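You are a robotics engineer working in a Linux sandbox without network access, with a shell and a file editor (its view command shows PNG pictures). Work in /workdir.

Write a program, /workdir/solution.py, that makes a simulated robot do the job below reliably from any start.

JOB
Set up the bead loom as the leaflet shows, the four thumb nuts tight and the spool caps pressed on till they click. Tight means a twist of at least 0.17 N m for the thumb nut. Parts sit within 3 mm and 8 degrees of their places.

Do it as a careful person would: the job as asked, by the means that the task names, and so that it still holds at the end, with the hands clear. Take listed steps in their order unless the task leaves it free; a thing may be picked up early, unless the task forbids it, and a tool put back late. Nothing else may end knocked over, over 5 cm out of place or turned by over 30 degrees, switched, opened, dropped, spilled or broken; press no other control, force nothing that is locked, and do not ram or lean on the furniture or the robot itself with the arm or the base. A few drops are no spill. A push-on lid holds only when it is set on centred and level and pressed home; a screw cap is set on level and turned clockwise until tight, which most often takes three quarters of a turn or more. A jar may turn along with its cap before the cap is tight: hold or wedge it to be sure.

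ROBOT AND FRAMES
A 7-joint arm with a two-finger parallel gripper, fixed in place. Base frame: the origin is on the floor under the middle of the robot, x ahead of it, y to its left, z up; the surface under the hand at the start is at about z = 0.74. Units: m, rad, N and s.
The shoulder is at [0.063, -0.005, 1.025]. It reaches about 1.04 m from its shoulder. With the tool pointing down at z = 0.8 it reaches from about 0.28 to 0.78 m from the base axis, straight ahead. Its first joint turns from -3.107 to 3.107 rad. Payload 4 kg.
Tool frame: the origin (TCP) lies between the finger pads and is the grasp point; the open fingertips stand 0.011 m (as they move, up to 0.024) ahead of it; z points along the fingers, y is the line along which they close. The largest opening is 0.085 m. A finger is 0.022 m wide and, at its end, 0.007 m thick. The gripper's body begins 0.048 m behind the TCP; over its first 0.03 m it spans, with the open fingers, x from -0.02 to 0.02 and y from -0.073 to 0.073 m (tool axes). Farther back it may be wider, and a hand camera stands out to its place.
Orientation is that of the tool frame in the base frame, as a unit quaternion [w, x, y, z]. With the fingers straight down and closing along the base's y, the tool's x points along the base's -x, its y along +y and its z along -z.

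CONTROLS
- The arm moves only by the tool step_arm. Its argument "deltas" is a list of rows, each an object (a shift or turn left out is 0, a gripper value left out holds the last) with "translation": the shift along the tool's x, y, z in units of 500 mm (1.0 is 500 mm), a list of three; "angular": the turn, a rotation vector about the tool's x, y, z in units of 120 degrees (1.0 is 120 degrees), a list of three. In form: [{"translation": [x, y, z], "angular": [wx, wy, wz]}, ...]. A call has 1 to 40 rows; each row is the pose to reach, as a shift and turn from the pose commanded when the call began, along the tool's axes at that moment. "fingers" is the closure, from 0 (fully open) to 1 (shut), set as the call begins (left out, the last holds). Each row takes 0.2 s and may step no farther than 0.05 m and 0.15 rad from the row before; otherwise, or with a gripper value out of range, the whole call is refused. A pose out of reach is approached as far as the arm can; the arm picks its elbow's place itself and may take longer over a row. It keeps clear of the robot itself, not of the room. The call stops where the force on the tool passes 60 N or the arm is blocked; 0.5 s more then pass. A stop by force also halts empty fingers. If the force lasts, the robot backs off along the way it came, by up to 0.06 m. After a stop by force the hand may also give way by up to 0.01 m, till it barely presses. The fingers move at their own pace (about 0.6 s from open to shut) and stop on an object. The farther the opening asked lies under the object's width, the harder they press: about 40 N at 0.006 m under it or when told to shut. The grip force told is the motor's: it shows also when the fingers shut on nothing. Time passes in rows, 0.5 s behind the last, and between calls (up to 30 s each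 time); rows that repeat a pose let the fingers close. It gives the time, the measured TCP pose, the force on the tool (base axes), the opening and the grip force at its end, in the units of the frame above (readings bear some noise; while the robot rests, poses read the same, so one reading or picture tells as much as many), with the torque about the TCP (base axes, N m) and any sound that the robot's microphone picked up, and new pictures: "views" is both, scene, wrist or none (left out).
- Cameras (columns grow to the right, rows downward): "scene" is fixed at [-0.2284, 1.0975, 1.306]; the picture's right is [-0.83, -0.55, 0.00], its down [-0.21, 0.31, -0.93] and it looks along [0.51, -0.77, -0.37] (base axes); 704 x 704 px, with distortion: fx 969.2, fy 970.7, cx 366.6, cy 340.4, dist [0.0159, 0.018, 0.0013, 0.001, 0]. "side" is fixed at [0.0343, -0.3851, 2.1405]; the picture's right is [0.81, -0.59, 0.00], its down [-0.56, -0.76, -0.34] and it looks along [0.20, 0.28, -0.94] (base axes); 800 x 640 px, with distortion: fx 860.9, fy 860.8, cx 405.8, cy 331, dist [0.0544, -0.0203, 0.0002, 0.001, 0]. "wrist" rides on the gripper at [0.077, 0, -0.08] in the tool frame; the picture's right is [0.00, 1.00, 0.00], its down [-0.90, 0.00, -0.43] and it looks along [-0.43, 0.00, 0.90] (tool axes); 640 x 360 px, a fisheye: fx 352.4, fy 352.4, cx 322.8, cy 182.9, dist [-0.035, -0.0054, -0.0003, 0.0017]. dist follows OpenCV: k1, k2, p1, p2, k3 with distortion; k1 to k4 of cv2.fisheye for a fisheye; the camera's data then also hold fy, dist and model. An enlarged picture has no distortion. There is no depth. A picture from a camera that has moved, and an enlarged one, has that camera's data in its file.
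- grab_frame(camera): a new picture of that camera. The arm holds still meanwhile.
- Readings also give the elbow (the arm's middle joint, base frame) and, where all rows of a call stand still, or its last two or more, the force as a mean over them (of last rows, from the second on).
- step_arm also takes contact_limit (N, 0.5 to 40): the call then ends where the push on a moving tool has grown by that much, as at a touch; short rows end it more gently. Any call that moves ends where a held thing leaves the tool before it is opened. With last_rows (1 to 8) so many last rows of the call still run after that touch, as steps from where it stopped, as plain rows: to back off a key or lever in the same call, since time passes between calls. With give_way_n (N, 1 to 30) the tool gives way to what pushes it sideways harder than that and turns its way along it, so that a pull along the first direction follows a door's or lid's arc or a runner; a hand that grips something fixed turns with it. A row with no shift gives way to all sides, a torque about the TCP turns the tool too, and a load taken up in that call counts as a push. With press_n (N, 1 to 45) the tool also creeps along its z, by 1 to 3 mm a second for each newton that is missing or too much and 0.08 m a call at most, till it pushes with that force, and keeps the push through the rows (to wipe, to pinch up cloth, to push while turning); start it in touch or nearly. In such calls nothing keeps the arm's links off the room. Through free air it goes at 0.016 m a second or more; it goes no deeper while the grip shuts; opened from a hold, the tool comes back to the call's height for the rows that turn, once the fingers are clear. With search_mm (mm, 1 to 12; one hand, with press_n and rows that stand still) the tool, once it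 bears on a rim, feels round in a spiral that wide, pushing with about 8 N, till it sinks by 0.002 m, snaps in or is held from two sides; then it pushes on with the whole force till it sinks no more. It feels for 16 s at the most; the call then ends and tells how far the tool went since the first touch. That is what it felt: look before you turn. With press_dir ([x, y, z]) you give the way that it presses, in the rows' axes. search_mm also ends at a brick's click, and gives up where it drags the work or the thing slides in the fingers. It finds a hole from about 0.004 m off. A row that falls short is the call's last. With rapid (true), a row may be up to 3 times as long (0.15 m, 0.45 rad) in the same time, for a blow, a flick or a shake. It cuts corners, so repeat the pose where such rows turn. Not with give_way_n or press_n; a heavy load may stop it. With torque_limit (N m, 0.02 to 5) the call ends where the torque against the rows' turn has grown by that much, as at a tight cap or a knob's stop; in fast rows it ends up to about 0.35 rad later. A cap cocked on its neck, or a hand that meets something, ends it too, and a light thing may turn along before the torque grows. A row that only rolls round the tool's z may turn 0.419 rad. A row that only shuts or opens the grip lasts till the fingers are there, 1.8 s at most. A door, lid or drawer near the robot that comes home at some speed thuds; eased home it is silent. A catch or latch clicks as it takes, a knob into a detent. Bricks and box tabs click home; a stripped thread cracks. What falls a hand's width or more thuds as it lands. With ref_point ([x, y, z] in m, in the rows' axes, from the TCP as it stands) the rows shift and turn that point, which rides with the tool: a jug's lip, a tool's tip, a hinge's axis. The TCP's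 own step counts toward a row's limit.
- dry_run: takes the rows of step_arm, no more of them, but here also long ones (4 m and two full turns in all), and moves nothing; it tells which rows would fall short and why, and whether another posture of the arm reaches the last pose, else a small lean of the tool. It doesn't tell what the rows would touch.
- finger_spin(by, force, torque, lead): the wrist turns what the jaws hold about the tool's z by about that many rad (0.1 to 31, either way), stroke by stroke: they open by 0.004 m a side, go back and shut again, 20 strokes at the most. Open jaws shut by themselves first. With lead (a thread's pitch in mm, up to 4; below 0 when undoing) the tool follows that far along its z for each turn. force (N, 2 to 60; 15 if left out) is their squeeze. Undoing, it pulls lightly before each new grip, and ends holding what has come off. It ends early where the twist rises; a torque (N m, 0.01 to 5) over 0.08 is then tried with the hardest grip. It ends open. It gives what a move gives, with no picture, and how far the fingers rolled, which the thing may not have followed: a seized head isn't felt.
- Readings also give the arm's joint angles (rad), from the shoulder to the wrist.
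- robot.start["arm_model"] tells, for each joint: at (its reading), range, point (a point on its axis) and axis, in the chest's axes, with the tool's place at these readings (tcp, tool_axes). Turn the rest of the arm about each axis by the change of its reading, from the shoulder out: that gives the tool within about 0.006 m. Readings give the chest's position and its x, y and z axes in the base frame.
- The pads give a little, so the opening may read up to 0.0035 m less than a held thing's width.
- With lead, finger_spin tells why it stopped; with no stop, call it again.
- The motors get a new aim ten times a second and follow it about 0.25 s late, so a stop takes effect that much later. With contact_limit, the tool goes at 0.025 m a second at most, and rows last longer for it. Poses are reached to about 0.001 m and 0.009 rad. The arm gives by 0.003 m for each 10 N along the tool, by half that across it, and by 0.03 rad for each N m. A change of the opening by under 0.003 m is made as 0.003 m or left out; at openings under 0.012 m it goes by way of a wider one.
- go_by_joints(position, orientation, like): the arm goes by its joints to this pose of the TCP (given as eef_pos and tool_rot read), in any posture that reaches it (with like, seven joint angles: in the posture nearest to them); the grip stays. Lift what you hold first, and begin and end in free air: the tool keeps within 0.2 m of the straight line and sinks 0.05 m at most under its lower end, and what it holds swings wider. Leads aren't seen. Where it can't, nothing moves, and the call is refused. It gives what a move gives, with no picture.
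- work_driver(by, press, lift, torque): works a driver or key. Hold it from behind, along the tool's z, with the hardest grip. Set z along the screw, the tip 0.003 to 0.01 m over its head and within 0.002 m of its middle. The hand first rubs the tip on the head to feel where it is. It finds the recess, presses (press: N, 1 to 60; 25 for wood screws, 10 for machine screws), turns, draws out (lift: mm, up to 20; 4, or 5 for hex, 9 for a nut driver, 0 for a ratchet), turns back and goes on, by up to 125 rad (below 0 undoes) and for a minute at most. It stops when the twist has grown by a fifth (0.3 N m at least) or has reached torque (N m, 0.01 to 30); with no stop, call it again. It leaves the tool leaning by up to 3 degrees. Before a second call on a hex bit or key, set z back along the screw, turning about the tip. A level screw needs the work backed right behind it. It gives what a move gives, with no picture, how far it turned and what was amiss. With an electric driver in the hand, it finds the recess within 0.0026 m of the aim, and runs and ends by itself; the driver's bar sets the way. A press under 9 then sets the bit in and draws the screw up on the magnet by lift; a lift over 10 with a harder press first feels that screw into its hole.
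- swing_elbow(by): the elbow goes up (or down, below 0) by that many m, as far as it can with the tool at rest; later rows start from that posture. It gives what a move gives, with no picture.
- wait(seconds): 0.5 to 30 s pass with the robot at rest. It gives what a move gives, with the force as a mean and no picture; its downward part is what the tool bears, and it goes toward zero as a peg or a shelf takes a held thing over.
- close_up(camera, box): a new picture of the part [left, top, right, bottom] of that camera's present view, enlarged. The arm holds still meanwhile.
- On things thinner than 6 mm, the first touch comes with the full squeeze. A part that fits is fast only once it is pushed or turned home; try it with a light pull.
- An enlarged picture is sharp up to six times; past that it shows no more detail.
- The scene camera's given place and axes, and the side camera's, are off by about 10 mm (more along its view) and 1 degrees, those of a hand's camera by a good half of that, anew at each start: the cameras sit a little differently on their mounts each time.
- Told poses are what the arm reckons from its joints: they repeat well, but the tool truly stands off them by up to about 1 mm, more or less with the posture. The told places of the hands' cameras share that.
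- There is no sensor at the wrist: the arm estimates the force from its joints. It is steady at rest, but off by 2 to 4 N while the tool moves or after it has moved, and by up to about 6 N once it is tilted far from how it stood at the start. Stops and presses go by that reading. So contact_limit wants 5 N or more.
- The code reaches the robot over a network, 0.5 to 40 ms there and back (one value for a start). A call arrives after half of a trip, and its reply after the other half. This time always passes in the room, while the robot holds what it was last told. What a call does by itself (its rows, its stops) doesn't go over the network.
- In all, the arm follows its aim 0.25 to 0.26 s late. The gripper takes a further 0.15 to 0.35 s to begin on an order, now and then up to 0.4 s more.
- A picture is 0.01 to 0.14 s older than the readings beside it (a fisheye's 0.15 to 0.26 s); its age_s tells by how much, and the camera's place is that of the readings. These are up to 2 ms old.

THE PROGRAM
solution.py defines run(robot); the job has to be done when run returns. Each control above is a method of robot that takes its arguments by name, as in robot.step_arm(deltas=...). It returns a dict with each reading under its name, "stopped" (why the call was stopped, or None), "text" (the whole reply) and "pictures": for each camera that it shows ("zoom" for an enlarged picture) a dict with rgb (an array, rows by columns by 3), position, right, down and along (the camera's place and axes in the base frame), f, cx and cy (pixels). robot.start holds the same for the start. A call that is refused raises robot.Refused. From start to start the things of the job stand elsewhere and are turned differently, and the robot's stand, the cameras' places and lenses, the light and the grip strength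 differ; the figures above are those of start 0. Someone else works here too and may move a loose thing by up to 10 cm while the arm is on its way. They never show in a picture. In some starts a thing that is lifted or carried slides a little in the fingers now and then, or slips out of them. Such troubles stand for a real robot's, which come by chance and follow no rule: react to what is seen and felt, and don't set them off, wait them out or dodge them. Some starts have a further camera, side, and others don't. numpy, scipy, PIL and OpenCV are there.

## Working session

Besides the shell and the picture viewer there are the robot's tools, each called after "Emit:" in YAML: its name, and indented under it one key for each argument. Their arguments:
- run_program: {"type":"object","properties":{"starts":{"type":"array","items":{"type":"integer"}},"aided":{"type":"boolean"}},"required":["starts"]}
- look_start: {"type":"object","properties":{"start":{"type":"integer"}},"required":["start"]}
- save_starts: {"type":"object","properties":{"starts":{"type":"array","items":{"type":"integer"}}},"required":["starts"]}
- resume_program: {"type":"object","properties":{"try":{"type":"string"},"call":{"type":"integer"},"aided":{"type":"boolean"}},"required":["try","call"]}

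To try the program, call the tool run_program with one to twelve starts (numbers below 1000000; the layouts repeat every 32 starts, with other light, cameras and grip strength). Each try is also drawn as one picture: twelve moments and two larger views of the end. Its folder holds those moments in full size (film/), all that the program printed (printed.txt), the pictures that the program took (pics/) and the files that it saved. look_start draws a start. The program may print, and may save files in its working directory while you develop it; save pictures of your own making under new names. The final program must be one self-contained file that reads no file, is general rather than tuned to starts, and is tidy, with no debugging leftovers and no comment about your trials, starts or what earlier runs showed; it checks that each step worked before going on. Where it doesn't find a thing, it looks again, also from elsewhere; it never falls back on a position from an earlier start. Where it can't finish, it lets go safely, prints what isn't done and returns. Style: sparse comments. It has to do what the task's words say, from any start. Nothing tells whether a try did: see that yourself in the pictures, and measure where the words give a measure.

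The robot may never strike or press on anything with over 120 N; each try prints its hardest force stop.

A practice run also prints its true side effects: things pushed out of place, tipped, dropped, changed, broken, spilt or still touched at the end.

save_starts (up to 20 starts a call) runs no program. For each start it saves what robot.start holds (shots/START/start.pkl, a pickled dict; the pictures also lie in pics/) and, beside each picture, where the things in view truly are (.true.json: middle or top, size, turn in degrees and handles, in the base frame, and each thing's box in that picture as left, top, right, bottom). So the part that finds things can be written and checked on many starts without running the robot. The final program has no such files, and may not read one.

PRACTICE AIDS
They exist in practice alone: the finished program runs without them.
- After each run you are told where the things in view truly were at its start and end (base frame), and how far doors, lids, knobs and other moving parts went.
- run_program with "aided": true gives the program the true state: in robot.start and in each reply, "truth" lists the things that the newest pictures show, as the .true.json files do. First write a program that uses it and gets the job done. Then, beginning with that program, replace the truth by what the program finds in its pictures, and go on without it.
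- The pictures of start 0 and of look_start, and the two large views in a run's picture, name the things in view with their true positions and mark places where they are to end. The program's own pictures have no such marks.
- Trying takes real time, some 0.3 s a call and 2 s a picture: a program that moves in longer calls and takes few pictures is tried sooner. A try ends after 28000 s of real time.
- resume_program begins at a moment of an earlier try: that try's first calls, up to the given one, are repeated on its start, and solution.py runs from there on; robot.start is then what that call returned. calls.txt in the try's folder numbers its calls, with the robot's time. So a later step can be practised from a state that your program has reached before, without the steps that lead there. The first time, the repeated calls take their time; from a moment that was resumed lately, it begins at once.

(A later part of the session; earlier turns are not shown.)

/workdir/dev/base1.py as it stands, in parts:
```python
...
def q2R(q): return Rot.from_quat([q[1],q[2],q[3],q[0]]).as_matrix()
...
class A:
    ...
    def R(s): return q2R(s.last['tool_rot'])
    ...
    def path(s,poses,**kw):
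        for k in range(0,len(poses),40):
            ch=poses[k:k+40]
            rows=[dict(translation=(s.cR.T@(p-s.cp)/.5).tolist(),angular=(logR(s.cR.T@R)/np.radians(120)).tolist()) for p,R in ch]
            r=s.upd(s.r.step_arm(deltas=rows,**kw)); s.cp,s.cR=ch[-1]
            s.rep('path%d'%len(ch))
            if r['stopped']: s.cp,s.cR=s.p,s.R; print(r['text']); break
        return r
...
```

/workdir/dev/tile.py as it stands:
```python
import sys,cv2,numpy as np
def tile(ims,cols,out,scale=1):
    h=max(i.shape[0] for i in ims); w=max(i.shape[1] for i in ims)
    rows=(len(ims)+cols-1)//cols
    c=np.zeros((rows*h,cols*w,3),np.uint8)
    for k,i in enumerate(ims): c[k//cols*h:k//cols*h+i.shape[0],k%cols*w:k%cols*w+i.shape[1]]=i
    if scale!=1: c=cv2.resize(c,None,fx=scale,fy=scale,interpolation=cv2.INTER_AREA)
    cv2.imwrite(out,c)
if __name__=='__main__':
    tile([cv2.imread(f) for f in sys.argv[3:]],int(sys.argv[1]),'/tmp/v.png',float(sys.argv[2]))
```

```bash
cd /workdir; head -16 runs/005_start4/printed.txt | cut -c1-100; python3 - <<'E'
import pickle,sys,cv2
sys.path.insert(0,'dev')
from tile import tile
S=pickle.load(open('runs/005_start4/shots.pkl','rb'))
names=['cheek','roller','tin','bridge','nut','nut64','spool','spoolb','cap','cap180']
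ims=[]
for n in names:
    g=[s for s in S if s['tag']==n]
    print(n,[round(s['pic']['f']) for s in g])
    ims+=[g[i]['pic']['rgb'][...,::-1] for i in (0,2)]
tile(ims,5,'/tmp/v.png',.6)
E
```

```text
path18 err [ 0.74 -0.72 -0.6 ] [4. 1. 2.] F [-1.7, -1.1, 0.1] open 0.0851 0.1 None t 4.2 q [0.838, 0
path15 err [ 0.7 -0.6 -0.3] [-1. -4. -3.] F [-2.6, 0.2, -1.0] open 0.0851 0.0 None t 7.7 q [0.806, 0
wait err [ 0.5 -0.4 -0.2] [-0. -3. -3.] F [-2.8, 0.3, -0.5] open 0.0851 0.1 None t 8.8 q [0.808, 0.4
wait err [ 0.5 -0.4 -0.2] [-0. -3. -3.] F [-2.8, 0.3, -0.5] open 0.0851 0.1 None t 9.8 q [0.808, 0.4
wait err [ 0.5 -0.4 -0.2] [-0. -3. -3.] F [-2.7, 0.4, -0.5] open 0.0851 0.1 None t 11.3 q [0.808, 0.
wait err [ 0.5 -0.4 -0.2] [-0. -3. -3.] F [-2.7, 0.3, -0.6] open 0.0851 0.0 None t 13.9 q [0.808, 0.
wait err [ 0.5 -0.4 -0.2] [-0. -3. -3.] F [-2.8, 0.3, -0.5] open 0.0851 0.1 None t 18.4 q [0.808, 0.
path1 err [ 0.3 -0.5 -0.8] [-1. -4. -3.] F [-0.5, -0.5, -0.4] open 0.0851 0.1 None t 19.1 q [0.798, 
wait err [ 0.4 -0.5 -0.2] [-0. -3. -3.] F [-0.4, -0.4, -0.4] open 0.0851 0.0 None t 20.2 q [0.798, 0
wait err [ 0.3 -0.5 -0.2] [-0. -3. -3.] F [-0.4, -0.4, -0.3] open 0.0851 0.0 None t 21.2 q [0.798, 0
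wait err [ 0.3 -0.5 -0.2] [-0. -3. -3.] F [-0.4, -0.4, -0.3] open 0.0851 0.1 None t 22.7 q [0.798, 0
wait err [ 0.3 -0.5 -0.2] [-0. -3. -3.] F [-0.4, -0.4, -0.4] open 0.0851 0.0 None t 25.2 q [0.798, 0
path1 err [ 0.3  0.  -0.2] [-0. -3. -3.] F [-0.1, 0.7, 0.7] open 0.0851 0.0 None t 26.0 q [0.798, 0.
wait err [ 0.2 -0.1 -0.2] [-0. -3. -3.] F [-0.2, 0.8, 0.7] open 0.0851 0.1 None t 27.0 q [0.798, 0.5
wait err [ 0.2 -0.1 -0.2] [-0. -3. -3.] F [-0.2, 0.9, 0.7] open 0.0851 0.0 None t 28.1 q [0.798, 0.5
wait err [ 0.2 -0.1 -0.2] [-0. -3. -3.] F [-0.1, 0.9, 0.8] open 0.0851 0.0 None t 29.6 q [0.798, 0.5
cheek [2055, 1685, 1510, 1312, 1699]
roller [1104, 1068, 1170, 1246, 1175]
tin [2180, 2388, 2388, 2388, 2314]
bridge [1460, 1153, 1124, 996, 1248]
nut [2388, 2388, 2388, 2388, 2388]
nut64 [2388, 2388, 2388, 2388]
spool [1900, 2388, 2388, 2388, 2388]
spoolb [1773, 1990, 2388, 2388, 2252]
cap [2388, 2388, 2388, 2388, 2388]
cap180 [2388, 1613, 2388, 2388]
```

View /tmp/v.png

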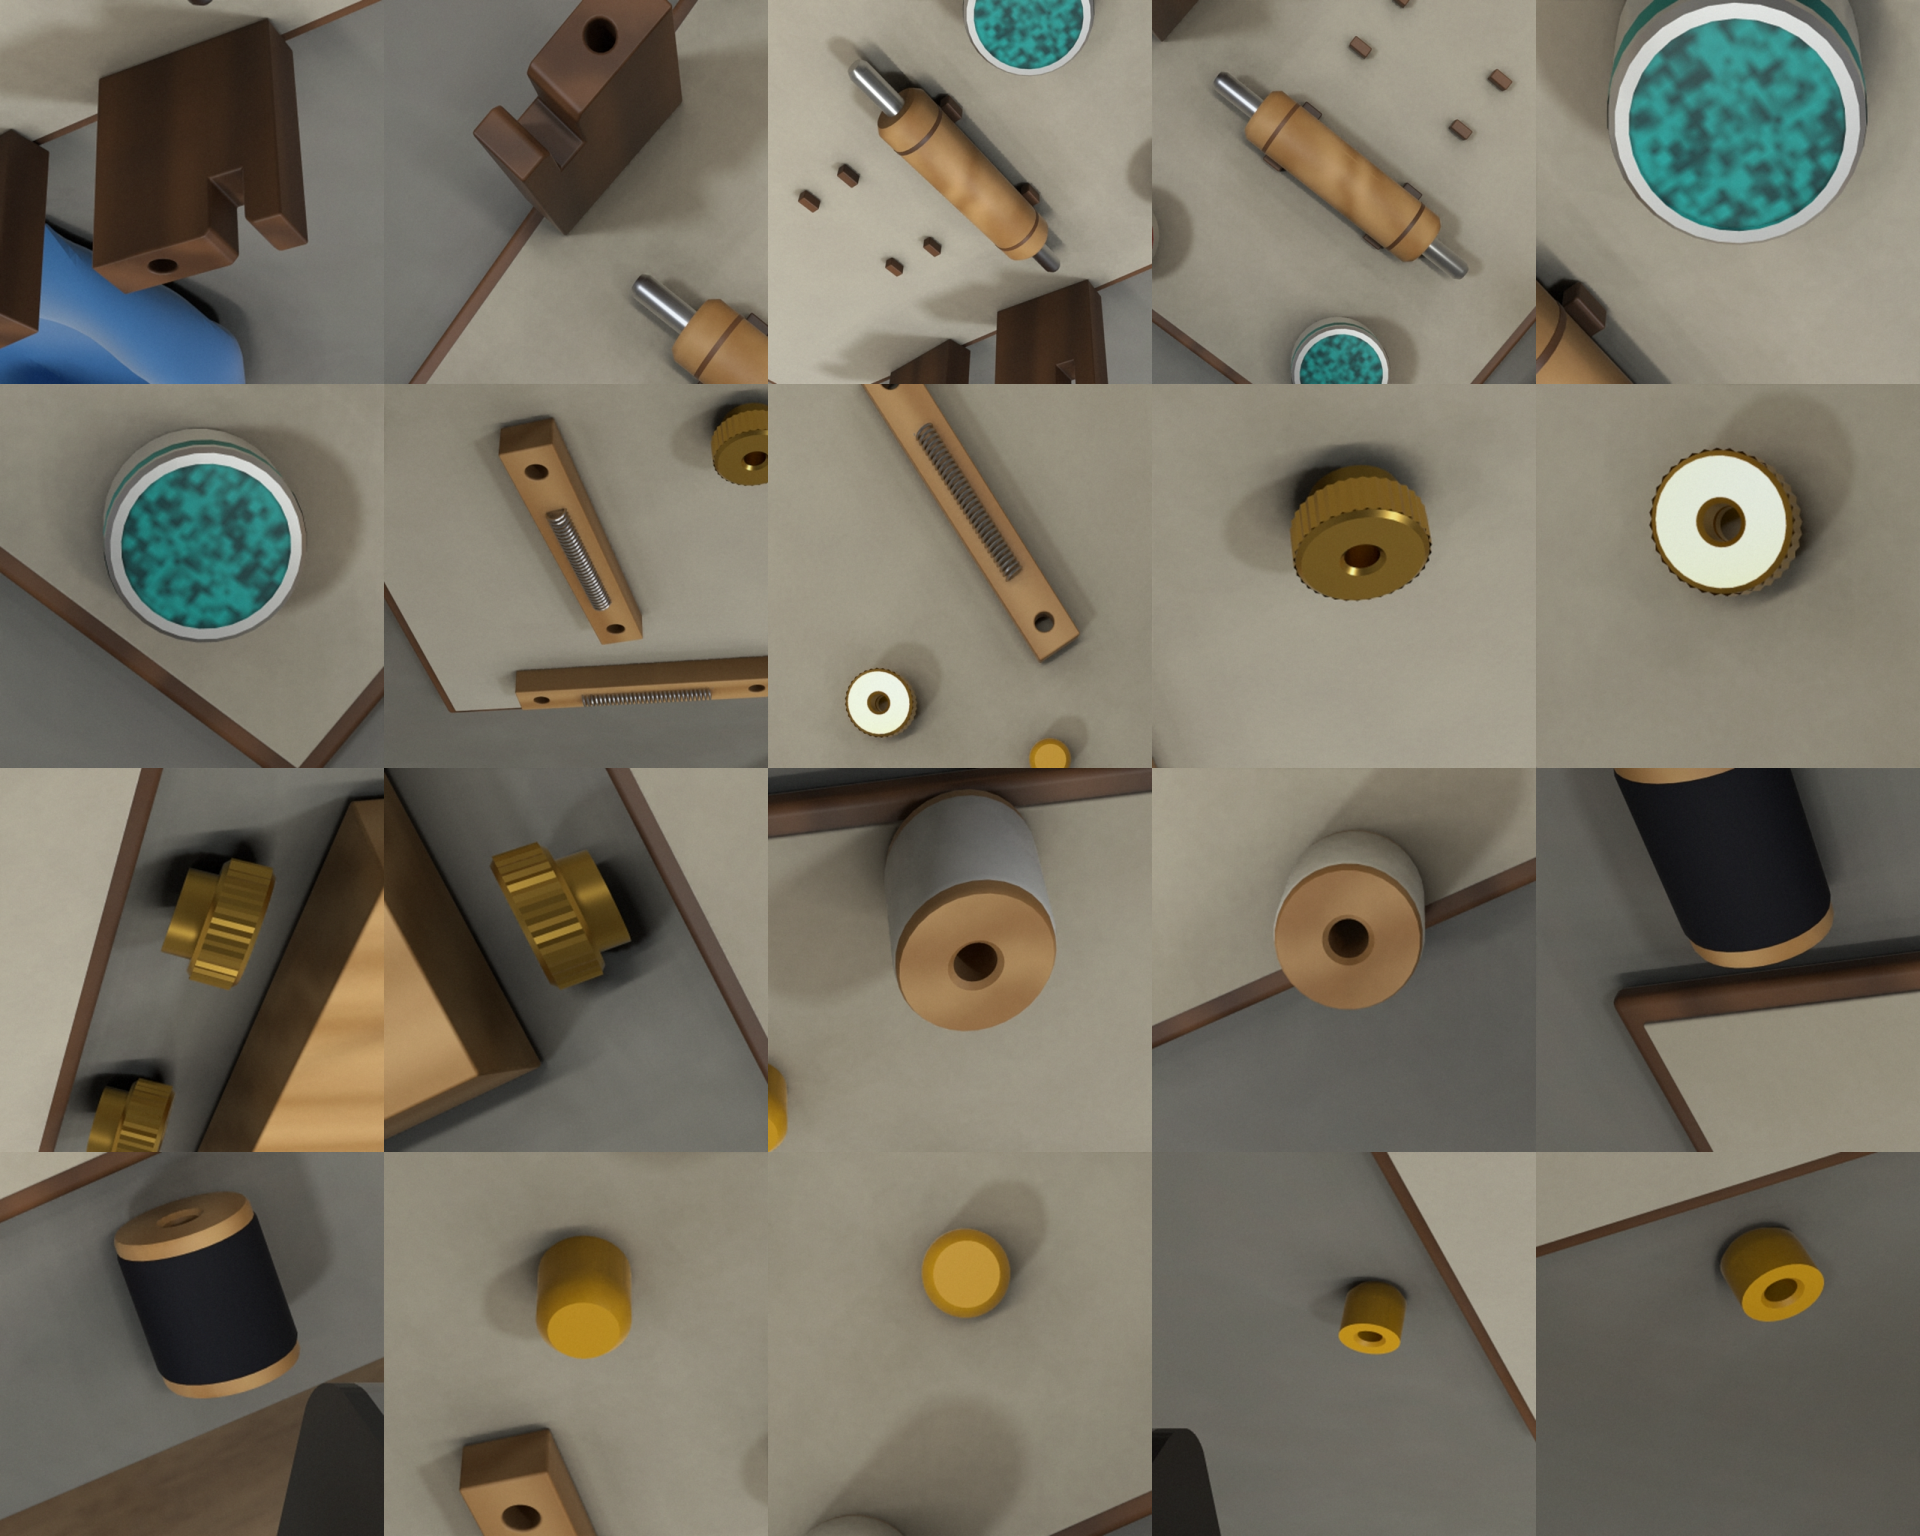

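```bash
cd /workdir
python3 - <<'E'
import pickle,sys,cv2,numpy as np,glob
sys.path.insert(0,'dev')
from base1 import *
from tile import tile
S=pickle.load(open('runs/005_start4/shots.pkl','rb'))
Rs=[];ps=[]
for s in S:
    p=s['pic'];Rc=np.array([p['right'],p['down'],p['along']]).T
    Rs.append(s['rot'].T@Rc);ps.append(s['rot'].T@(p['position']-s['eef']))
print(np.mean(Rs,0).round(4),np.mean(ps,0).round(5),np.std(ps,0))
for k in range(32):
    d=pickle.load(open(f'shots/{k}/start.pkl','rb'));p=d['pictures']['wrist'];Rc=np.array([p['right'],p['down'],p['along']]).T;R=q2R(d['tool_rot'])
    if k<12: print(k,(R.T@(p['position']-d['eef_pos'])).round(4),(R.T@Rc)[:,2].round(3),p['f'],p['cx'],p['cy'],p['rgb'].shape,p['model'],p['dist'],d['chest position'],d['arm_model']['point'][1])
ims=[]
for s in [s for s in S if s['tag']=='bed'][:9:4]:
    p=s['pic'];Rc=np.array([p['right'],p['down'],p['along']]).T
    X,Y=np.meshgrid(np.arange(-190,190,.25),np.arange(95,-95,-.25))
    P=np.stack([.64+Y/1e3,.08-X/1e3,X*0+.76],-1)
    c=(P-p['position'])@Rc
    im=cv2.remap(p['rgb'],(p['f']*c[...,0]/c[...,2]+p['cx']).astype('f4'),(p['f']*c[...,1]/c[...,2]+p['cy']).astype('f4'),cv2.INTER_CUBIC)
    ims.append(im[...,::-1])
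tile(ims[:2],1,'/tmp/v.png')
E
```

```text
[[ 9.000e-04 -9.028e-01 -4.301e-01]
 [ 1.000e+00  9.000e-04  4.000e-04]
 [ 1.000e-04 -4.301e-01  9.028e-01]] [ 7.790e-02  2.000e-05 -7.936e-02] [0.00020949 0.00025772 0.00024731]
0 [ 0.0764  0.0004 -0.0799] [-0.431  0.     0.903] 352.4 322.8 182.9 (360, 640, 3) fisheye [-0.035  -0.0054 -0.0003  0.0017] [-0.0001, -0.0, 1.0249] [0.0627, -0.0046, 0.0]
1 [ 0.0767  0.0005 -0.0796] [-0.431 -0.     0.902] 352.4 322.8 182.9 (360, 640, 3) fisheye [-0.035  -0.0054 -0.0003  0.0017] [0.0, 0.0001, 1.0249] [0.0575, -0.0048, 0.0]
2 [ 0.0766 -0.0001 -0.0798] [-0.428 -0.001  0.904] 352.4 322.8 182.9 (360, 640, 3) fisheye [-0.035  -0.0054 -0.0003  0.0017] [0.0, -0.0, 1.0247] [0.062, -0.005, 0.0]
3 [ 0.0767 -0.     -0.0793] [-0.43  -0.001  0.903] 352.4 322.8 182.9 (360, 640, 3) fisheye [-0.035  -0.0054 -0.0003  0.0017] [0.0002, -0.0, 1.0249] [0.065, -0.0019, 0.0]
4 [ 0.0781  0.0001 -0.0791] [-0.43   0.001  0.903] 352.4 322.8 182.9 (360, 640, 3) fisheye [-0.035  -0.0054 -0.0003  0.0017] [0.0001, 0.0, 1.0247] [0.0641, -0.0034, 0.0]
5 [ 0.0768 -0.0004 -0.0798] [-0.43   0.002  0.903] 352.4 322.8 182.9 (360, 640, 3) fisheye [-0.035  -0.0054 -0.0003  0.0017] [0.0001, 0.0001, 1.0249] [0.0651, -0.0018, 0.0]
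6 [ 0.0766 -0.     -0.0797] [-0.43  -0.     0.903] 352.4 322.8 182.9 (360, 640, 3) fisheye [-0.035  -0.0054 -0.0003  0.0017] [0.0001, 0.0, 1.0247] [0.0565, -0.0041, 0.0]
7 [ 0.0772  0.0001 -0.0797] [-0.43  -0.001  0.903] 352.4 322.8 182.9 (360, 640, 3) fisheye [-0.035  -0.0054 -0.0003  0.0017] [-0.0, 0.0, 1.0247] [0.0637, -0.0039, 0.0]
8 [ 0.0771 -0.0002 -0.0794] [-0.431  0.     0.902] 352.4 322.8 182.9 (360, 640, 3) fisheye [-0.035  -0.0054 -0.0003  0.0017] [0.0001, -0.0, 1.0247] [0.0601, -0.0054, 0.0]
9 [ 0.0769 -0.0004 -0.0796] [-0.43   0.002  0.902] 352.4 322.8 182.9 (360, 640, 3) fisheye [-0.035  -0.0054 -0.0003  0.0017] [0.0, -0.0, 1.0248] [0.0619, -0.005, 0.0]
10 [ 0.0768 -0.0002 -0.0799] [-0.431 -0.     0.902] 352.4 322.8 182.9 (360, 640, 3) fisheye [-0.035  -0.0054 -0.0003  0.0017] [0.0001, 0.0001, 1.0248] [0.0634, -0.0042, 0.0]
11 [ 0.0766  0.0004 -0.0797] [-0.43  -0.001  0.903] 352.4 322.8 182.9 (360, 640, 3) fisheye [-0.035  -0.0054 -0.0003  0.0017] [-0.0, 0.0001, 1.0248] [0.0639, -0.0037, 0.0]
```

View /tmp/v.png

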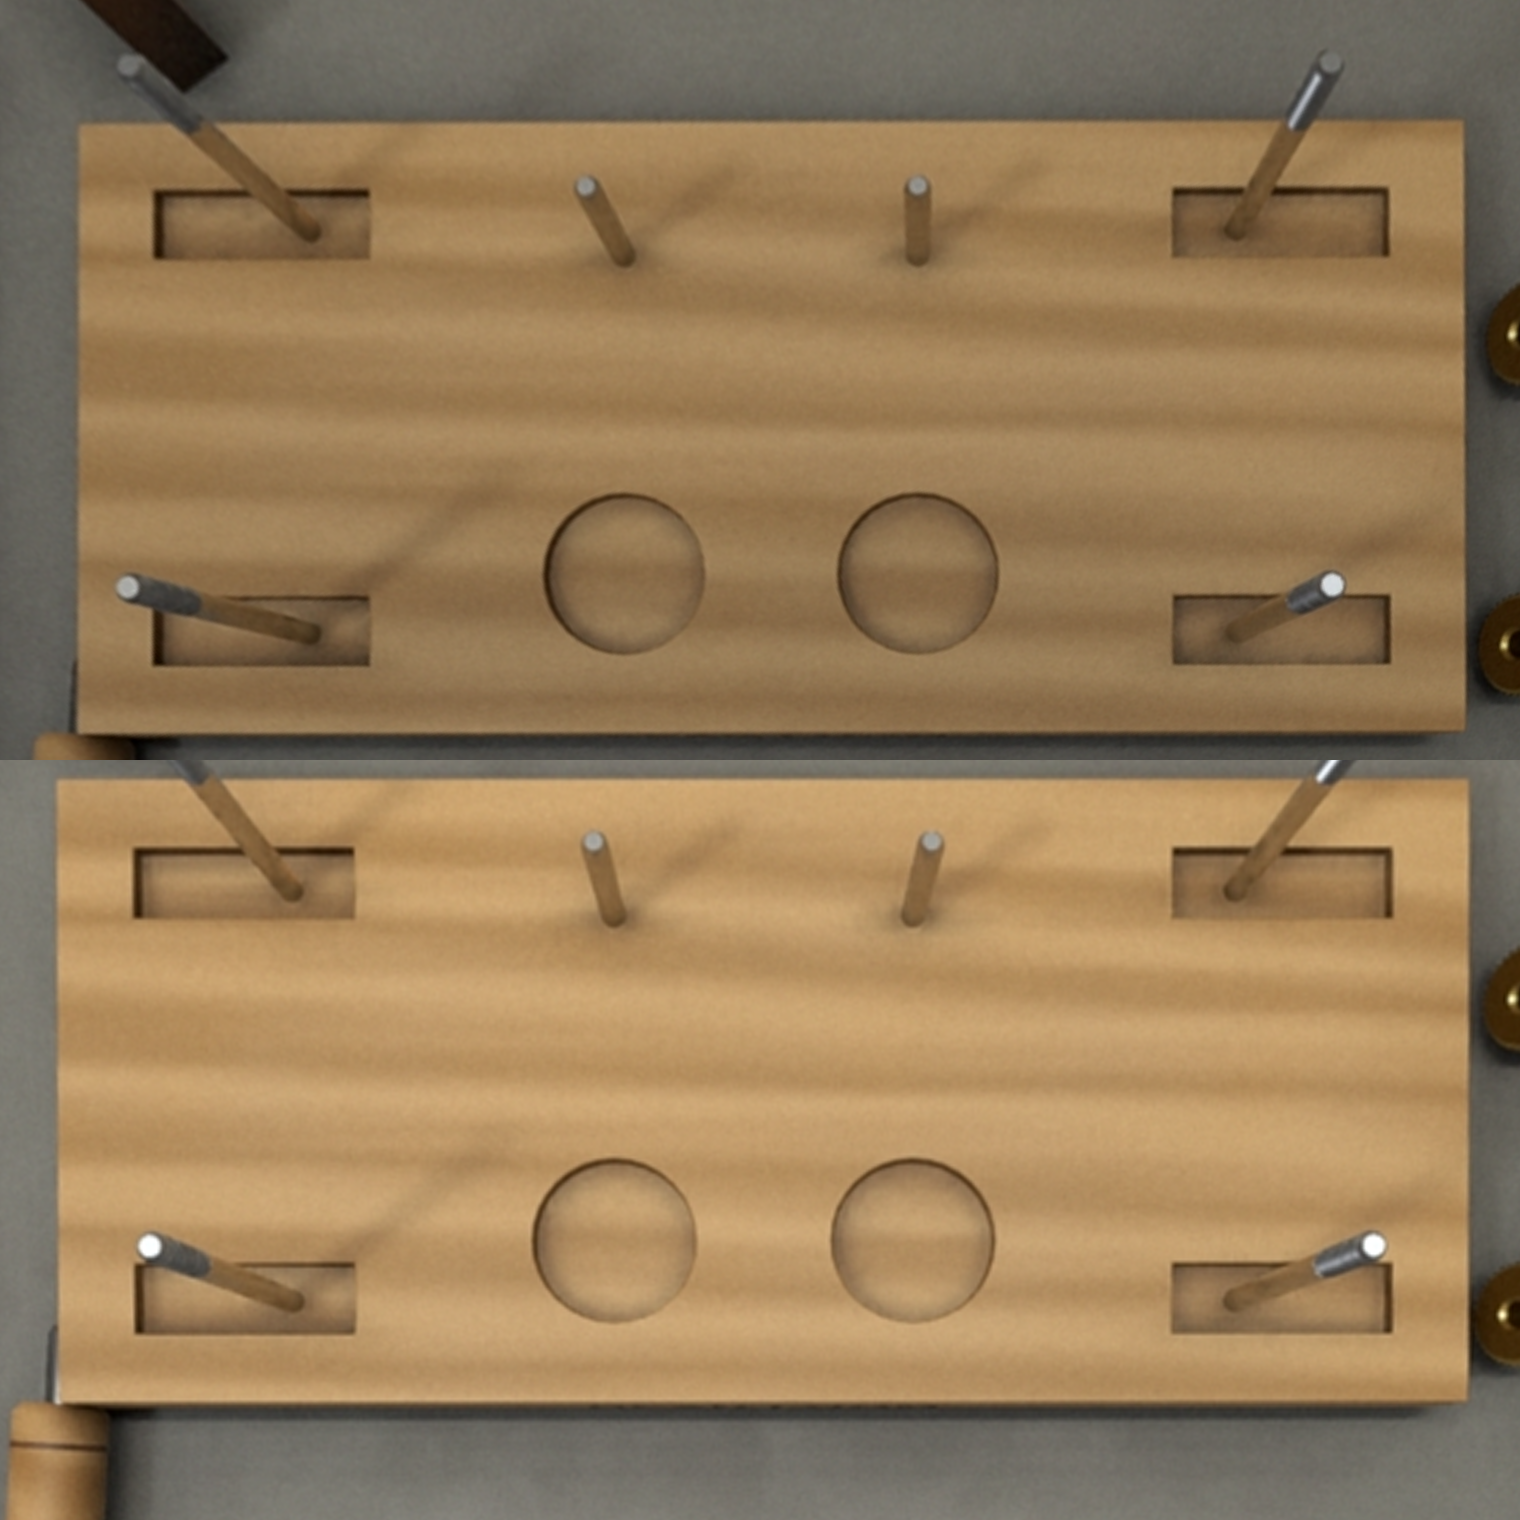

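```bash
mkdir -p /workdir/src && cd /workdir && cat > src/10_geom.py <<'E'
"""Sets up the bead loom: finds the parts with the hand camera, stands them up where needed and fits them."""
import itertools

import cv2
import numpy as np
from scipy import ndimage
from scipy.spatial.transform import Rotation

MM = 1e-3
DEG = np.pi / 180
EX, EY, EZ = np.eye(3)


# ---------------------------------------------------------------- geometry

def turn(vector):
    return cv2.Rodrigues(np.asarray(vector, float))[0]


def turn_of(rot):
    return Rotation.from_matrix(rot).as_rotvec()


def frame(place=(0, 0, 0), rot=None):
    pose = np.eye(4)
    pose[:3, 3] = place
    if rot is not None:
        pose[:3, :3] = rot
    return pose


def inv(pose):
    return frame(-pose[:3, :3].T @ pose[:3, 3], pose[:3, :3].T)


def apply(pose, points):
    return np.asarray(points) @ pose[:3, :3].T + pose[:3, 3]


def shifted(pose, shift):
    return frame(pose[:3, 3] + shift, pose[:3, :3])


def nudged(pose, twist):
    return frame(pose[:3, 3] + twist[:3], turn(twist[3:]) @ pose[:3, :3])


def twist_between(start, end):
    return np.r_[end[:3, 3] - start[:3, 3], turn_of(end[:3, :3] @ start[:3, :3].T)]


def norm(v):
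    return np.sqrt((np.asarray(v) ** 2).sum(-1))


def unit(v):
    return v / np.maximum(norm(v), 1e-12)[..., None]


def angle(a, b):
    return np.arccos(np.clip(unit(np.asarray(a, float)) @ unit(np.asarray(b, float)), -1, 1))


def wrap(a):
    return (a + np.pi) % (2 * np.pi) - np.pi


def swing(a, b):
    """The shortest turn that takes direction a to direction b."""
    axis = np.cross(a, b)
    if norm(axis) < 1e-9:
        axis = np.cross(a, EX if abs(a[0]) < 0.9 else EY)
    return turn(unit(axis) * angle(a, b))


def spread(low, high, step):
    """Middles of equal pieces of about that length."""
    count = max(1, int(round(abs(high - low) / step)))
    return low + (high - low) * (np.arange(count) + 0.5) / count


def span(low, high, step):
    return np.linspace(low, high, max(2, int(np.ceil(abs(high - low) / step)) + 1))
E
cat > src/20_shape.py <<'E'


# ---------------------------------------------------------------- models of the things

class Shape:
    """A rigid thing, given in mm: edge samples to fit, surface samples with a colour, and solids that hide."""

    def __init__(self, step):
        self.step = step
        self.edge_rows, self.face_rows, self.boxes, self.drums = [], [], [], []

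    def add_edge(self, points, tangent, side_a, side_b, radius, weight):
        columns = [np.broadcast_to(c, points.shape) for c in (points * MM, tangent, side_a, side_b)]
        self.edge_rows.append(np.hstack(columns + [np.tile([radius * MM, weight], (len(points), 1))]))

    def add_face(self, points, normal, area, colour):
        extra = np.tile([area * MM ** 2, COLOURS.index(colour)], (len(points), 1))
        self.face_rows.append(np.hstack([points * MM, np.broadcast_to(normal, points.shape), extra]))

    def line(self, a, b, side_a, side_b, rounding=0.0, weight=1.0):
        a, b = np.array(a, float), np.array(b, float)
        share = spread(0, 1, self.step / norm(b - a))[:, None]
        points = a + (b - a) * share - rounding * (np.array(side_a) + side_b)
        self.add_edge(points, unit(b - a), side_a, side_b, rounding, weight)

    def spokes(self, radius, step):
        theta = spread(0, 2 * np.pi, min(step / radius, 0.55))
        return np.stack([np.cos(theta), np.sin(theta), 0 * theta], 1)

    def ring(self, radius, z, side_a=(0, 1), side_b=(0, 1), at=(0, 0), weight=1.0):
        out = self.spokes(radius, self.step)
        sides = [out * r + EZ * h for r, h in (side_a, side_b)]
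        self.add_edge(out * radius + [*at, z], np.cross(EZ, out), *sides, 0, weight)

    def lathe(self, profile, colours, at=(0, 0), weights=None):
        """A turned body from its profile of (radius, z), listed from the bottom up."""
        profile = np.array(profile, float)
        normals = unit(np.diff(profile, axis=0))[:, ::-1] * [1, -1]
        for k in range(1, len(profile) - 1):
            if weights is None or weights[k - 1]:
                self.ring(*profile[k], normals[k - 1], normals[k], at, 1.0 if weights is None else weights[k - 1])
        for (r0, z0), (r1, z1), normal, colour in zip(profile, profile[1:], normals, colours):
            if r0 == r1 and z1 > z0:
                axis = np.array([[*at, z] for z in spread(z0, z1, self.step)])
                for side in (-1, 1):
                    self.add_edge(axis, EZ, 0 * EZ, 0 * EZ, side * r0, 1.0)
                self.drums.append(np.array([*at, r0, z0, z1]) * MM)
            length = np.hypot(r1 - r0, z1 - z0)
            shares = spread(0, 1, 1.5 * self.step / length)
            for share in shares:
                r, z = r0 + (r1 - r0) * share, z0 + (z1 - z0) * share
                out = self.spokes(r, 1.5 * self.step)
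                area = 2 * np.pi * r * length / len(shares) / len(out)
                self.add_face(out * r + [*at, z], out * normal[0] + EZ * normal[1], area, colour)

    def block(self, low, high, colour, without=()):
        low, high = np.array(low, float), np.array(high, float)
        self.boxes.append(np.array([low, high]) * MM)
        for axis, side in itertools.product(range(3), (-1, 1)):
            if (axis, side) not in without:
                ticks = [spread(a, b, 1.5 * self.step) for a, b in zip(low, high)]
                ticks[axis] = [high[axis] if side > 0 else low[axis]]
                points = np.array(list(itertools.product(*ticks)))
                area = np.prod(np.delete(high - low, axis)) / len(points)
                self.add_face(points, np.eye(3)[axis] * side, area, colour)

    def prism(self, outline, half, rounding):
        """The edges of an anticlockwise outline in (x, z) that is drawn out along y."""
        corners = np.array([[x, 0, z] for x, z in outline], float)
        normals = unit(np.cross(EY, np.roll(corners, -1, 0) - corners))
        for k, a in enumerate(corners):
            b = corners[(k + 1) % len(corners)]
            for side in (-EY, EY):
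                self.line(a + side * half, b + side * half, normals[k], side, rounding)
            convex = np.cross(normals[k], normals[k - 1])[1] > 0
            self.line(a - EY * half, a + EY * half, normals[k - 1], normals[k], rounding * convex, 1.0 if convex else 0.3)

    def done(self):
        self.edge = np.vstack(self.edge_rows)
        self.face = np.vstack(self.face_rows)
        corners = [box for box in self.boxes]
        corners += [np.array([[x - r, y - r, z0], [x + r, y + r, z1]]) for x, y, r, z0, z1 in self.drums]
        every = np.vstack(corners + [self.face[:, :3]])
        self.low, self.high = every.min(0), every.max(0)
        self.radius = norm(self.face[:, :3]).max() + MM
        return self

    def hides(self, eye, points, grow):
        """Which points lie behind the solids, as seen from the eye (all in the shape's frame)."""
        rays = points - eye
        rays = np.where(np.abs(rays) < 1e-9, 1e-9, rays)
        hidden = np.zeros(len(points), bool)
        for low, high in self.boxes:
            a, b = (low - grow - eye) / rays, (high + grow - eye) / rays
            near, far = np.minimum(a, b).max(1), np.maximum(a, b).min(1)
            hidden |= (near < far) & (near < 1) & (far > 0)
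        flat = (rays[:, :2] ** 2).sum(1)
        for x, y, r, z0, z1 in self.drums:
            off = eye[:2] - [x, y]
            middle = -(rays[:, :2] @ off) / flat
            square = middle ** 2 - (off @ off - (r + grow) ** 2) / flat
            half = np.sqrt(np.maximum(square, 0))
            a, b = (z0 - eye[2]) / rays[:, 2], (z1 - eye[2]) / rays[:, 2]
            inset = -grow / np.abs(rays[:, 2])
            near = np.maximum(middle - half, np.minimum(a, b) + inset)
            far = np.minimum(middle + half, np.maximum(a, b) - inset)
            hidden |= (square > 0) & (near < far) & (near < 1) & (far > 0)
        return hidden

    def outline(self, eye):
        """The edge samples that show from the eye: points, tangents, weights and their numbers."""
        point, tangent, side_a, side_b = (self.edge[:, k:k + 3] for k in (0, 3, 6, 9))
        radius, weight = self.edge[:, 12], self.edge[:, 13]
        sight = unit(eye - point)
        shows_a, shows_b = (side_a * sight).sum(1) > 0, (side_b * sight).sum(1) > 0
        tube = ~side_a.any(1)
        across, outward = unit(np.cross(tangent, sight)), unit(side_a + side_b)
        across *= np.where(tube, 1, np.sign((across * outward).sum(1)))[:, None]
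        inner = shows_a & shows_b
        point = point + radius[:, None] * np.where(inner[:, None], outward, across)
        weight = np.where(inner & (radius > 0), 0.35, 1) * weight
        keep = np.flatnonzero(tube | shows_a | shows_b)
        keep = keep[~self.hides(eye, point[keep], -0.45 * MM)]
        return point[keep], tangent[keep], weight[keep], keep


COLOURS = ['table', 'mat', 'wood', 'walnut', 'brass', 'yellow', 'teal', 'red', 'cloth', 'black', 'pale', 'any']
E
cat > src/30_view.py <<'E'


# ---------------------------------------------------------------- pictures and fitting

def told_camera(picture):
    rot = np.array([picture['right'], picture['down'], picture['along']], float).T
    return frame(picture['position'], Rotation.from_matrix(rot).as_matrix())


class View:
    """An enlarged picture of the hand camera. The rig holds the camera's correction, shared by all views."""

    def __init__(self, picture, rig):
        self.rig = rig
        self.told = told_camera(picture)
        self.f = picture['f']
        self.centre = np.array([picture['cx'], picture['cy']])
        self.rgb = picture['rgb']
        self.size = np.array(self.rgb.shape[1::-1])
        self.hand = None
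        self.blurred = {}

    @property
    def pose(self):
        return self.told @ self.rig.fix

    def project(self, points):
        local = apply(inv(self.pose), points)
        return self.f * local[..., :2] / np.maximum(local[..., 2:], 1e-4) + self.centre + PIXEL_SHIFT

    def inside(self, pixels, margin=0):
        return ((pixels >= margin) & (pixels <= self.size - 1 - margin)).all(-1)

    def features(self, blur):
        if blur not in self.blurred:
            logs = np.log(cv2.GaussianBlur(self.rgb.astype(np.float32), (0, 0), blur) + 14)
            self.blurred[blur] = logs @ EDGE_CHANNELS
        return self.blurred[blur]

    def hidden(self, points, others):
        eye = self.pose[:3, 3]
        hidden = np.zeros(len(points), bool)
        if self.hand is not None:
            others = list(others) + [(self.hand, self.pose @ inv(self.rig.eye))]
        for shape, pose in others:
            back = inv(pose)
            hidden |= shape.hides(apply(back, eye), apply(back, points), 0.8 * MM)
        return hidden


PIXEL_SHIFT = 0.0
EDGE_CHANNELS = np.array([[0.33, 0.9, -0.4], [0.34, -0.9, -0.4], [0.33, 0.0, 0.8]], np.float32)


def sample(image, pixels):
    pixels = np.asarray(pixels, np.float32)
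    flat = pixels.reshape(-1, 2)
    width = 1024
    padded = np.zeros((-(-len(flat) // width) * width, 2), np.float32)
    padded[:len(flat)] = flat
    values = cv2.remap(image, padded.reshape(-1, width, 2), None, cv2.INTER_LINEAR, borderMode=cv2.BORDER_REPLICATE)
    return values.reshape(len(padded), -1)[:len(flat)].reshape(pixels.shape[:-1] + image.shape[2:])


def match_edges(view, shape, pose, reach, others=()):
    """For each edge sample in sight, how far off (m) the picture's nearest clear edge lies."""
    camera = view.pose
    local, tangents, weights, numbers = shape.outline(apply(inv(pose), camera[:3, 3]))
    points = apply(pose, local)
    pixels = view.project(points)
    keep = np.flatnonzero(view.inside(pixels, 4))
    keep = keep[~view.hidden(points[keep], others)]
    if len(keep) < 6:
        return None
    points, pixels = points[keep], pixels[keep]
    along = view.project(points + 1e-4 * tangents[keep] @ pose[:3, :3].T) - pixels
    seen = apply(inv(camera), points)
    scale = view.f / seen[:, 2]
    weights = weights[keep] * np.minimum(1, 1.3 * norm(along) / (1e-4 * scale))
    along = unit(along)
    normals = along[:, ::-1] * [1, -1]
    reach_px = max(reach * np.median(scale), 1.2)
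    pitch = max(0.7, reach_px / 5)
    least = 1.0 if view.f < 1500 else 1.5
    blur = min((b for b in (1.0, 1.5, 2.5, 4.0, 7.0) if b >= least), key=lambda b: abs(b - 0.8 * pitch))
    steps = np.arange(-11, 12) * pitch
    probe = pixels[:, None] + steps[None, :, None] * normals[:, None]
    image = view.features(blur)
    left, right = (sample(image, probe + s * 1.2 * blur * along[:, None]) for s in (-1, 1))
    values = left + right
    slope = norm(values[:, 2:] - values[:, :-2]) * blur / (4 * pitch)
    slope = np.maximum(slope - 0.3 * norm(left - right)[:, 1:-1], 0)
    middle = slope[:, 1:-1]
    peaks = (middle >= slope[:, :-2]) & (middle > slope[:, 2:])
    clear = middle ** 2 / (middle ** 2 + EDGE_FLOOR ** 2)
    merit = peaks * clear * middle ** 0.3 * np.exp(-0.5 * (steps[2:-2] / reach_px) ** 2)
    best, rows = merit.argmax(1), np.arange(len(keep))
    a, b, c = (slope[rows, best + k] for k in range(3))
    offsets = steps[best + 2] + pitch * np.clip(0.5 * (a - c) / np.minimum(a - 2 * b + c, -1e-9), -1, 1)
    pull = np.c_[normals, -(normals * seen[:, :2]).sum(1) / seen[:, 2]]
    return dict(points=points, seen=seen, pull=pull, offsets=offsets / scale, weights=weights, numbers=numbers[keep],
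                clear=(peaks * clear)[rows, best], pixel=1 / np.median(scale), pixels=pixels, normals=normals)


EDGE_FLOOR = 0.02


def pose_rows(match, view, pose):
    pull = match['pull'] @ view.pose[:3, :3].T
    return np.c_[pull, np.cross(match['points'] - pose[:3, 3], pull)]


def trust(match, reach):
    width = max(0.5 * reach, 0.6 * match['pixel'])
    fits = 1 / (1 + (match['offsets'] / width) ** 2) ** 2
    return match['weights'] * match['clear'] * fits / (3 * width) ** 2


def looseness(shift, rot, axes=np.eye(3)):
    """Weights of a prior, from its spreads along and about the given axes."""
    weights = np.zeros((6, 6))
    weights[:3, :3] = axes @ np.diag(1 / np.broadcast_to(shift, 3) ** 2) @ axes.T
    weights[3:, 3:] = axes @ np.diag(1 / np.broadcast_to(rot, 3) ** 2) @ axes.T
    return weights


def fit(shape, pose, views, reaches, prior, others=(), anchor=None):
    """Moves the pose till the shape's edges lie on those of the pictures."""
    anchor = pose if anchor is None else anchor
    for reach in reaches:
        normal, pushed = prior.copy(), prior @ twist_between(pose, anchor)
        for view in views:
            match = match_edges(view, shape, pose, reach * MM, others)
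            if match is not None:
                rows = pose_rows(match, view, pose)
                weighted = rows.T * trust(match, reach * MM)
                normal += weighted @ rows
                pushed += weighted @ match['offsets']
        pose = nudged(pose, np.linalg.solve(normal, pushed))
    return pose


def edge_support(shape, pose, views, others=(), within=0.35 * MM):
    """The share of the edges in sight that the pictures bear out, and their length."""
    found = total = 0.0
    for view in views:
        match = match_edges(view, shape, pose, 1.5 * within, others)
        if match is not None:
            width = max(within, 0.9 * match['pixel'])
            found += (match['weights'] * match['clear'] * np.exp(-0.5 * (match['offsets'] / width) ** 2)).sum()
            total += match['weights'].sum()
    return found / max(total, 1e-9), total * shape.step * MM
E
cat > dev/pm.py <<'E'
"parametric models for measuring"
import sys; sys.path.insert(0,'/workdir/dev')
for f in ('10_geom','20_shape','30_view'): exec(open(f'/workdir/src/{f}.py').read())
import pickle
from tile import tile
class Rig: 
    def __init__(s): s.fix=np.eye(4)
def draw(view,shape,pose,im=None,col=(0,255,0),others=(),reach=.5):
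    im=view.rgb[...,::-1].copy() if im is None else im
    m=match_edges(view,shape,pose,reach*MM,others)
    if m is None: return im
    for p,n,c,o in zip(m['pixels'],m['normals'],m['clear'],m['offsets']):
        t=n[::-1]*[1,-1]*2
        good=c>.5 and abs(o)<max(.35*MM,m['pixel'])
        cv2.line(im,tuple(((p-t)*16).astype(int).tolist()),tuple(((p+t)*16).astype(int).tolist()),col if good else (0,0,255),1,cv2.LINE_AA,4)
    return im
def bed(d):
    s=Shape(3); s.step=3
    L,W,H=d['L'],d['W'],d['H']
    s.prism([(-L,0),(L,0),(L,H),(-L,H)],W,d['rnd']); s.block((-L,-W,0),(L,W,H),'wood')
    for sx in (-1,1):
        for sy in (-1,1):
            x0,x1,y0,y1=sx*d['sx0'],sx*d['sx1'],sy*d['sy0'],sy*d['sy1']
            c=[(x0,y0,H),(x1,y0,H),(x1,y1,H),(x0,y1,H)]
            for k in range(4): s.line(c[k],c[(k+1)%4],EZ,EZ)
            s.lathe([(d['rr'],H),(d['rr'],d['thr']),(d['rr'],d['top']-d['ch']),(d['rt'],d['top']),(0,d['top'])],['any']*4,(sx*d['rx'],sy*d['ry']),[1,1,1])
        s.ring(d['wr'],H,at=(sx*d['wx'],d['wy']))
        s.lathe([(d['pr'],H),(d['pr'],d['ptop']-1),(d['pt'],d['ptop']),(0,d['ptop'])],['any']*3,(sx*d['px'],d['py']),[1,1])
    return s.done()
def dimrows(make,d,keys,view,pose,m):
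    eye=apply(inv(pose),view.pose[:3,3]); s=make(d); P=np.full((len(s.edge),3),np.nan); p,_,_,n=s.outline(eye); P[n]=p
    return P
def measure(make,d,keys,pose,views,reaches,freecam=False,percam=0,prior=None,verbose=True):
    d=dict(d); rig=views[0].rig; nk=len(keys); nv=len(views); anchor=pose
    if not hasattr(views[0],'told0'):
        for v in views: v.told0=v.told.copy()
    for reach in reaches:
        s=make(d); alts=[]
        for k in keys:
            a=make({**d,k:d[k]+1e-4}); 
            if a.edge.shape!=s.edge.shape: a=make({**d,k:d[k]-1e-4}); alts.append((a,-1e-4))
            else: alts.append((a,1e-4))
        n=12+nk+6*nv; N=np.zeros((n,n)); b=np.zeros(n)
        N[:6,:6]=looseness(.02,.2) if prior is None else prior; b[:6]=N[:6,:6]@twist_between(pose,anchor)
        N[6:12,6:12]=looseness(.01,.02) if freecam else np.eye(6)*1e16
        N[12:12+nk,12:12+nk]=np.eye(nk)*1
        res=[]
        for i,v in enumerate(views):
            o=12+nk+6*i; W=looseness(percam*MM,percam*2e-3) if percam else np.eye(6)*1e16
            N[o:o+6,o:o+6]+=W; e=inv(v.told0)@v.told; b[o:o+6]-=W@np.r_[e[:3,3],turn_of(e[:3,:3])]
            m=match_edges(v,s,pose,reach*MM)
            if m is None: continue
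            J=np.zeros((len(m['points']),n)); J[:,:6]=pose_rows(m,v,pose)
            J[:,6:12]=J[:,o:o+6]=-np.c_[m['pull'],np.cross(m['seen'],m['pull'])]
            eye=apply(inv(pose),v.pose[:3,3])
            for j,(a,h) in enumerate(alts):
                P=np.full((len(s.edge),3),np.nan); p,_,_,nn=a.outline(eye); P[nn]=apply(pose,p)
                J[:,12+j]=np.nan_to_num(((P[m['numbers']]-m['points'])*J[:,:3]).sum(1)/h)
            w=trust(m,reach*MM); N+=(J.T*w)@J; b+=(J.T*w)@m['offsets']; res.append(np.abs(m['offsets'][m['clear']>.5]))
        x=np.linalg.solve(N,b); pose=nudged(pose,x[:6]); rig.fix=rig.fix@frame(x[6:9],turn(x[9:12]))
        for j,k in enumerate(keys): d[k]+=x[12+j]
        for i,v in enumerate(views):
            o=12+nk+6*i; v.told=v.told@frame(x[o:o+3],turn(x[o+3:o+6]))
    if verbose: print('med res %.3f mm'%(np.median(np.concatenate(res))*1e3),'pos',(pose[:3,3]*1e3).round(2),'rot',(turn_of(pose[:3,:3])/DEG).round(2),{k:round(float(d[k]),2) for k in keys})
    return d,pose
E
cat > dev/m1.py <<'E'
exec(open('/workdir/dev/pm.py').read())
S=pickle.load(open('/workdir/runs/005_start4/shots.pkl','rb'))
rig=Rig()
d=dict(L=170,W=75,H=20,rnd=.01,sx0=98.5,sx1=151.5,sy0=41.5,sy1=58.5,rr=3,thr=85,top=102,ch=1,rt=2.3,rx=113,ry=50,wr=19.8,wx=36,wy=-36,pr=3,ptop=62,pt=2.3,px=36,py=42)
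V=[View(s['pic'],rig) for s in S if s['tag']=='bed']
pose=frame([.64,.08,.74],turn([0,0,-np.pi/2]))
d,pose=measure(bed,d,[],pose,V,[12,12,10,8,8,6,6,4,4,3,2,2],True)
print(rig.fix[:3,3]*1e3,turn_of(rig.fix[:3,:3])/DEG)
d,pose=measure(bed,d,['H','top','ptop','rx','ry','px','py','thr'],pose,V,[3,3,2,2,1.5,1,1],True)
V+=[View(s['pic'],rig) for s in S if s['tag']=='bedpart']
keys=[k for k in d if k not in('rnd',)]
d,pose=measure(bed,d,keys,pose,V,[1.5,1,1,.7,.7,.5,.5],True)
print(rig.fix[:3,3]*1e3,turn_of(rig.fix[:3,:3])/DEG)
pickle.dump((rig.fix,d,pose),open('/tmp/cal4.pkl','wb'))
for v in V[:9]:
    p=fit(bed(d),pose,[v],[1.5,1,.7,.5,.5],looseness(.01,.1)); print((twist_between(pose,p)*1e3).round(2),edge_support(bed(d),p,[v]))
tile([draw(v,bed(d),pose) for v in [V[9],V[10],V[14],V[33],V[34],V[35]]],3,'/tmp/v.png')
E
time python3 dev/m1.py
```

```text
med res 0.289 mm pos [639.35  80.49 743.48] rot [ 1.500e-01 -6.000e-02 -8.993e+01] {}
[-1.8880053   8.81227306  8.6895021 ] [-0.25081658  0.08124275  0.01236576]
med res 0.208 mm pos [639.32  80.47 742.35] rot [ 5.000e-02  3.000e-02 -8.989e+01] {'H': 21.28, 'top': 99.97, 'ptop': 61.83, 'rx': 114.79, 'ry': 49.96, 'px': 36.03, 'py': 42.08, 'thr': 83.57}Traceback (most recent call last):
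  File "/workdir/dev/m1.py", line 12, in <module>
    d,pose=measure(bed,d,keys,pose,V,[1.5,1,1,.7,.7,.5,.5],True)
           ~~~~~~~^^^^^^^^^^^^^^^^^^^^^^^^^^^^^^^^^^^^^^^^^^^^^^
  File "<string>", line 50, in measure
AttributeError: 'View' object has no attribute 'told0'. Did you mean: 'told'?

real	0m3.741s
user	0m5.823s
sys	0m0.512s
```

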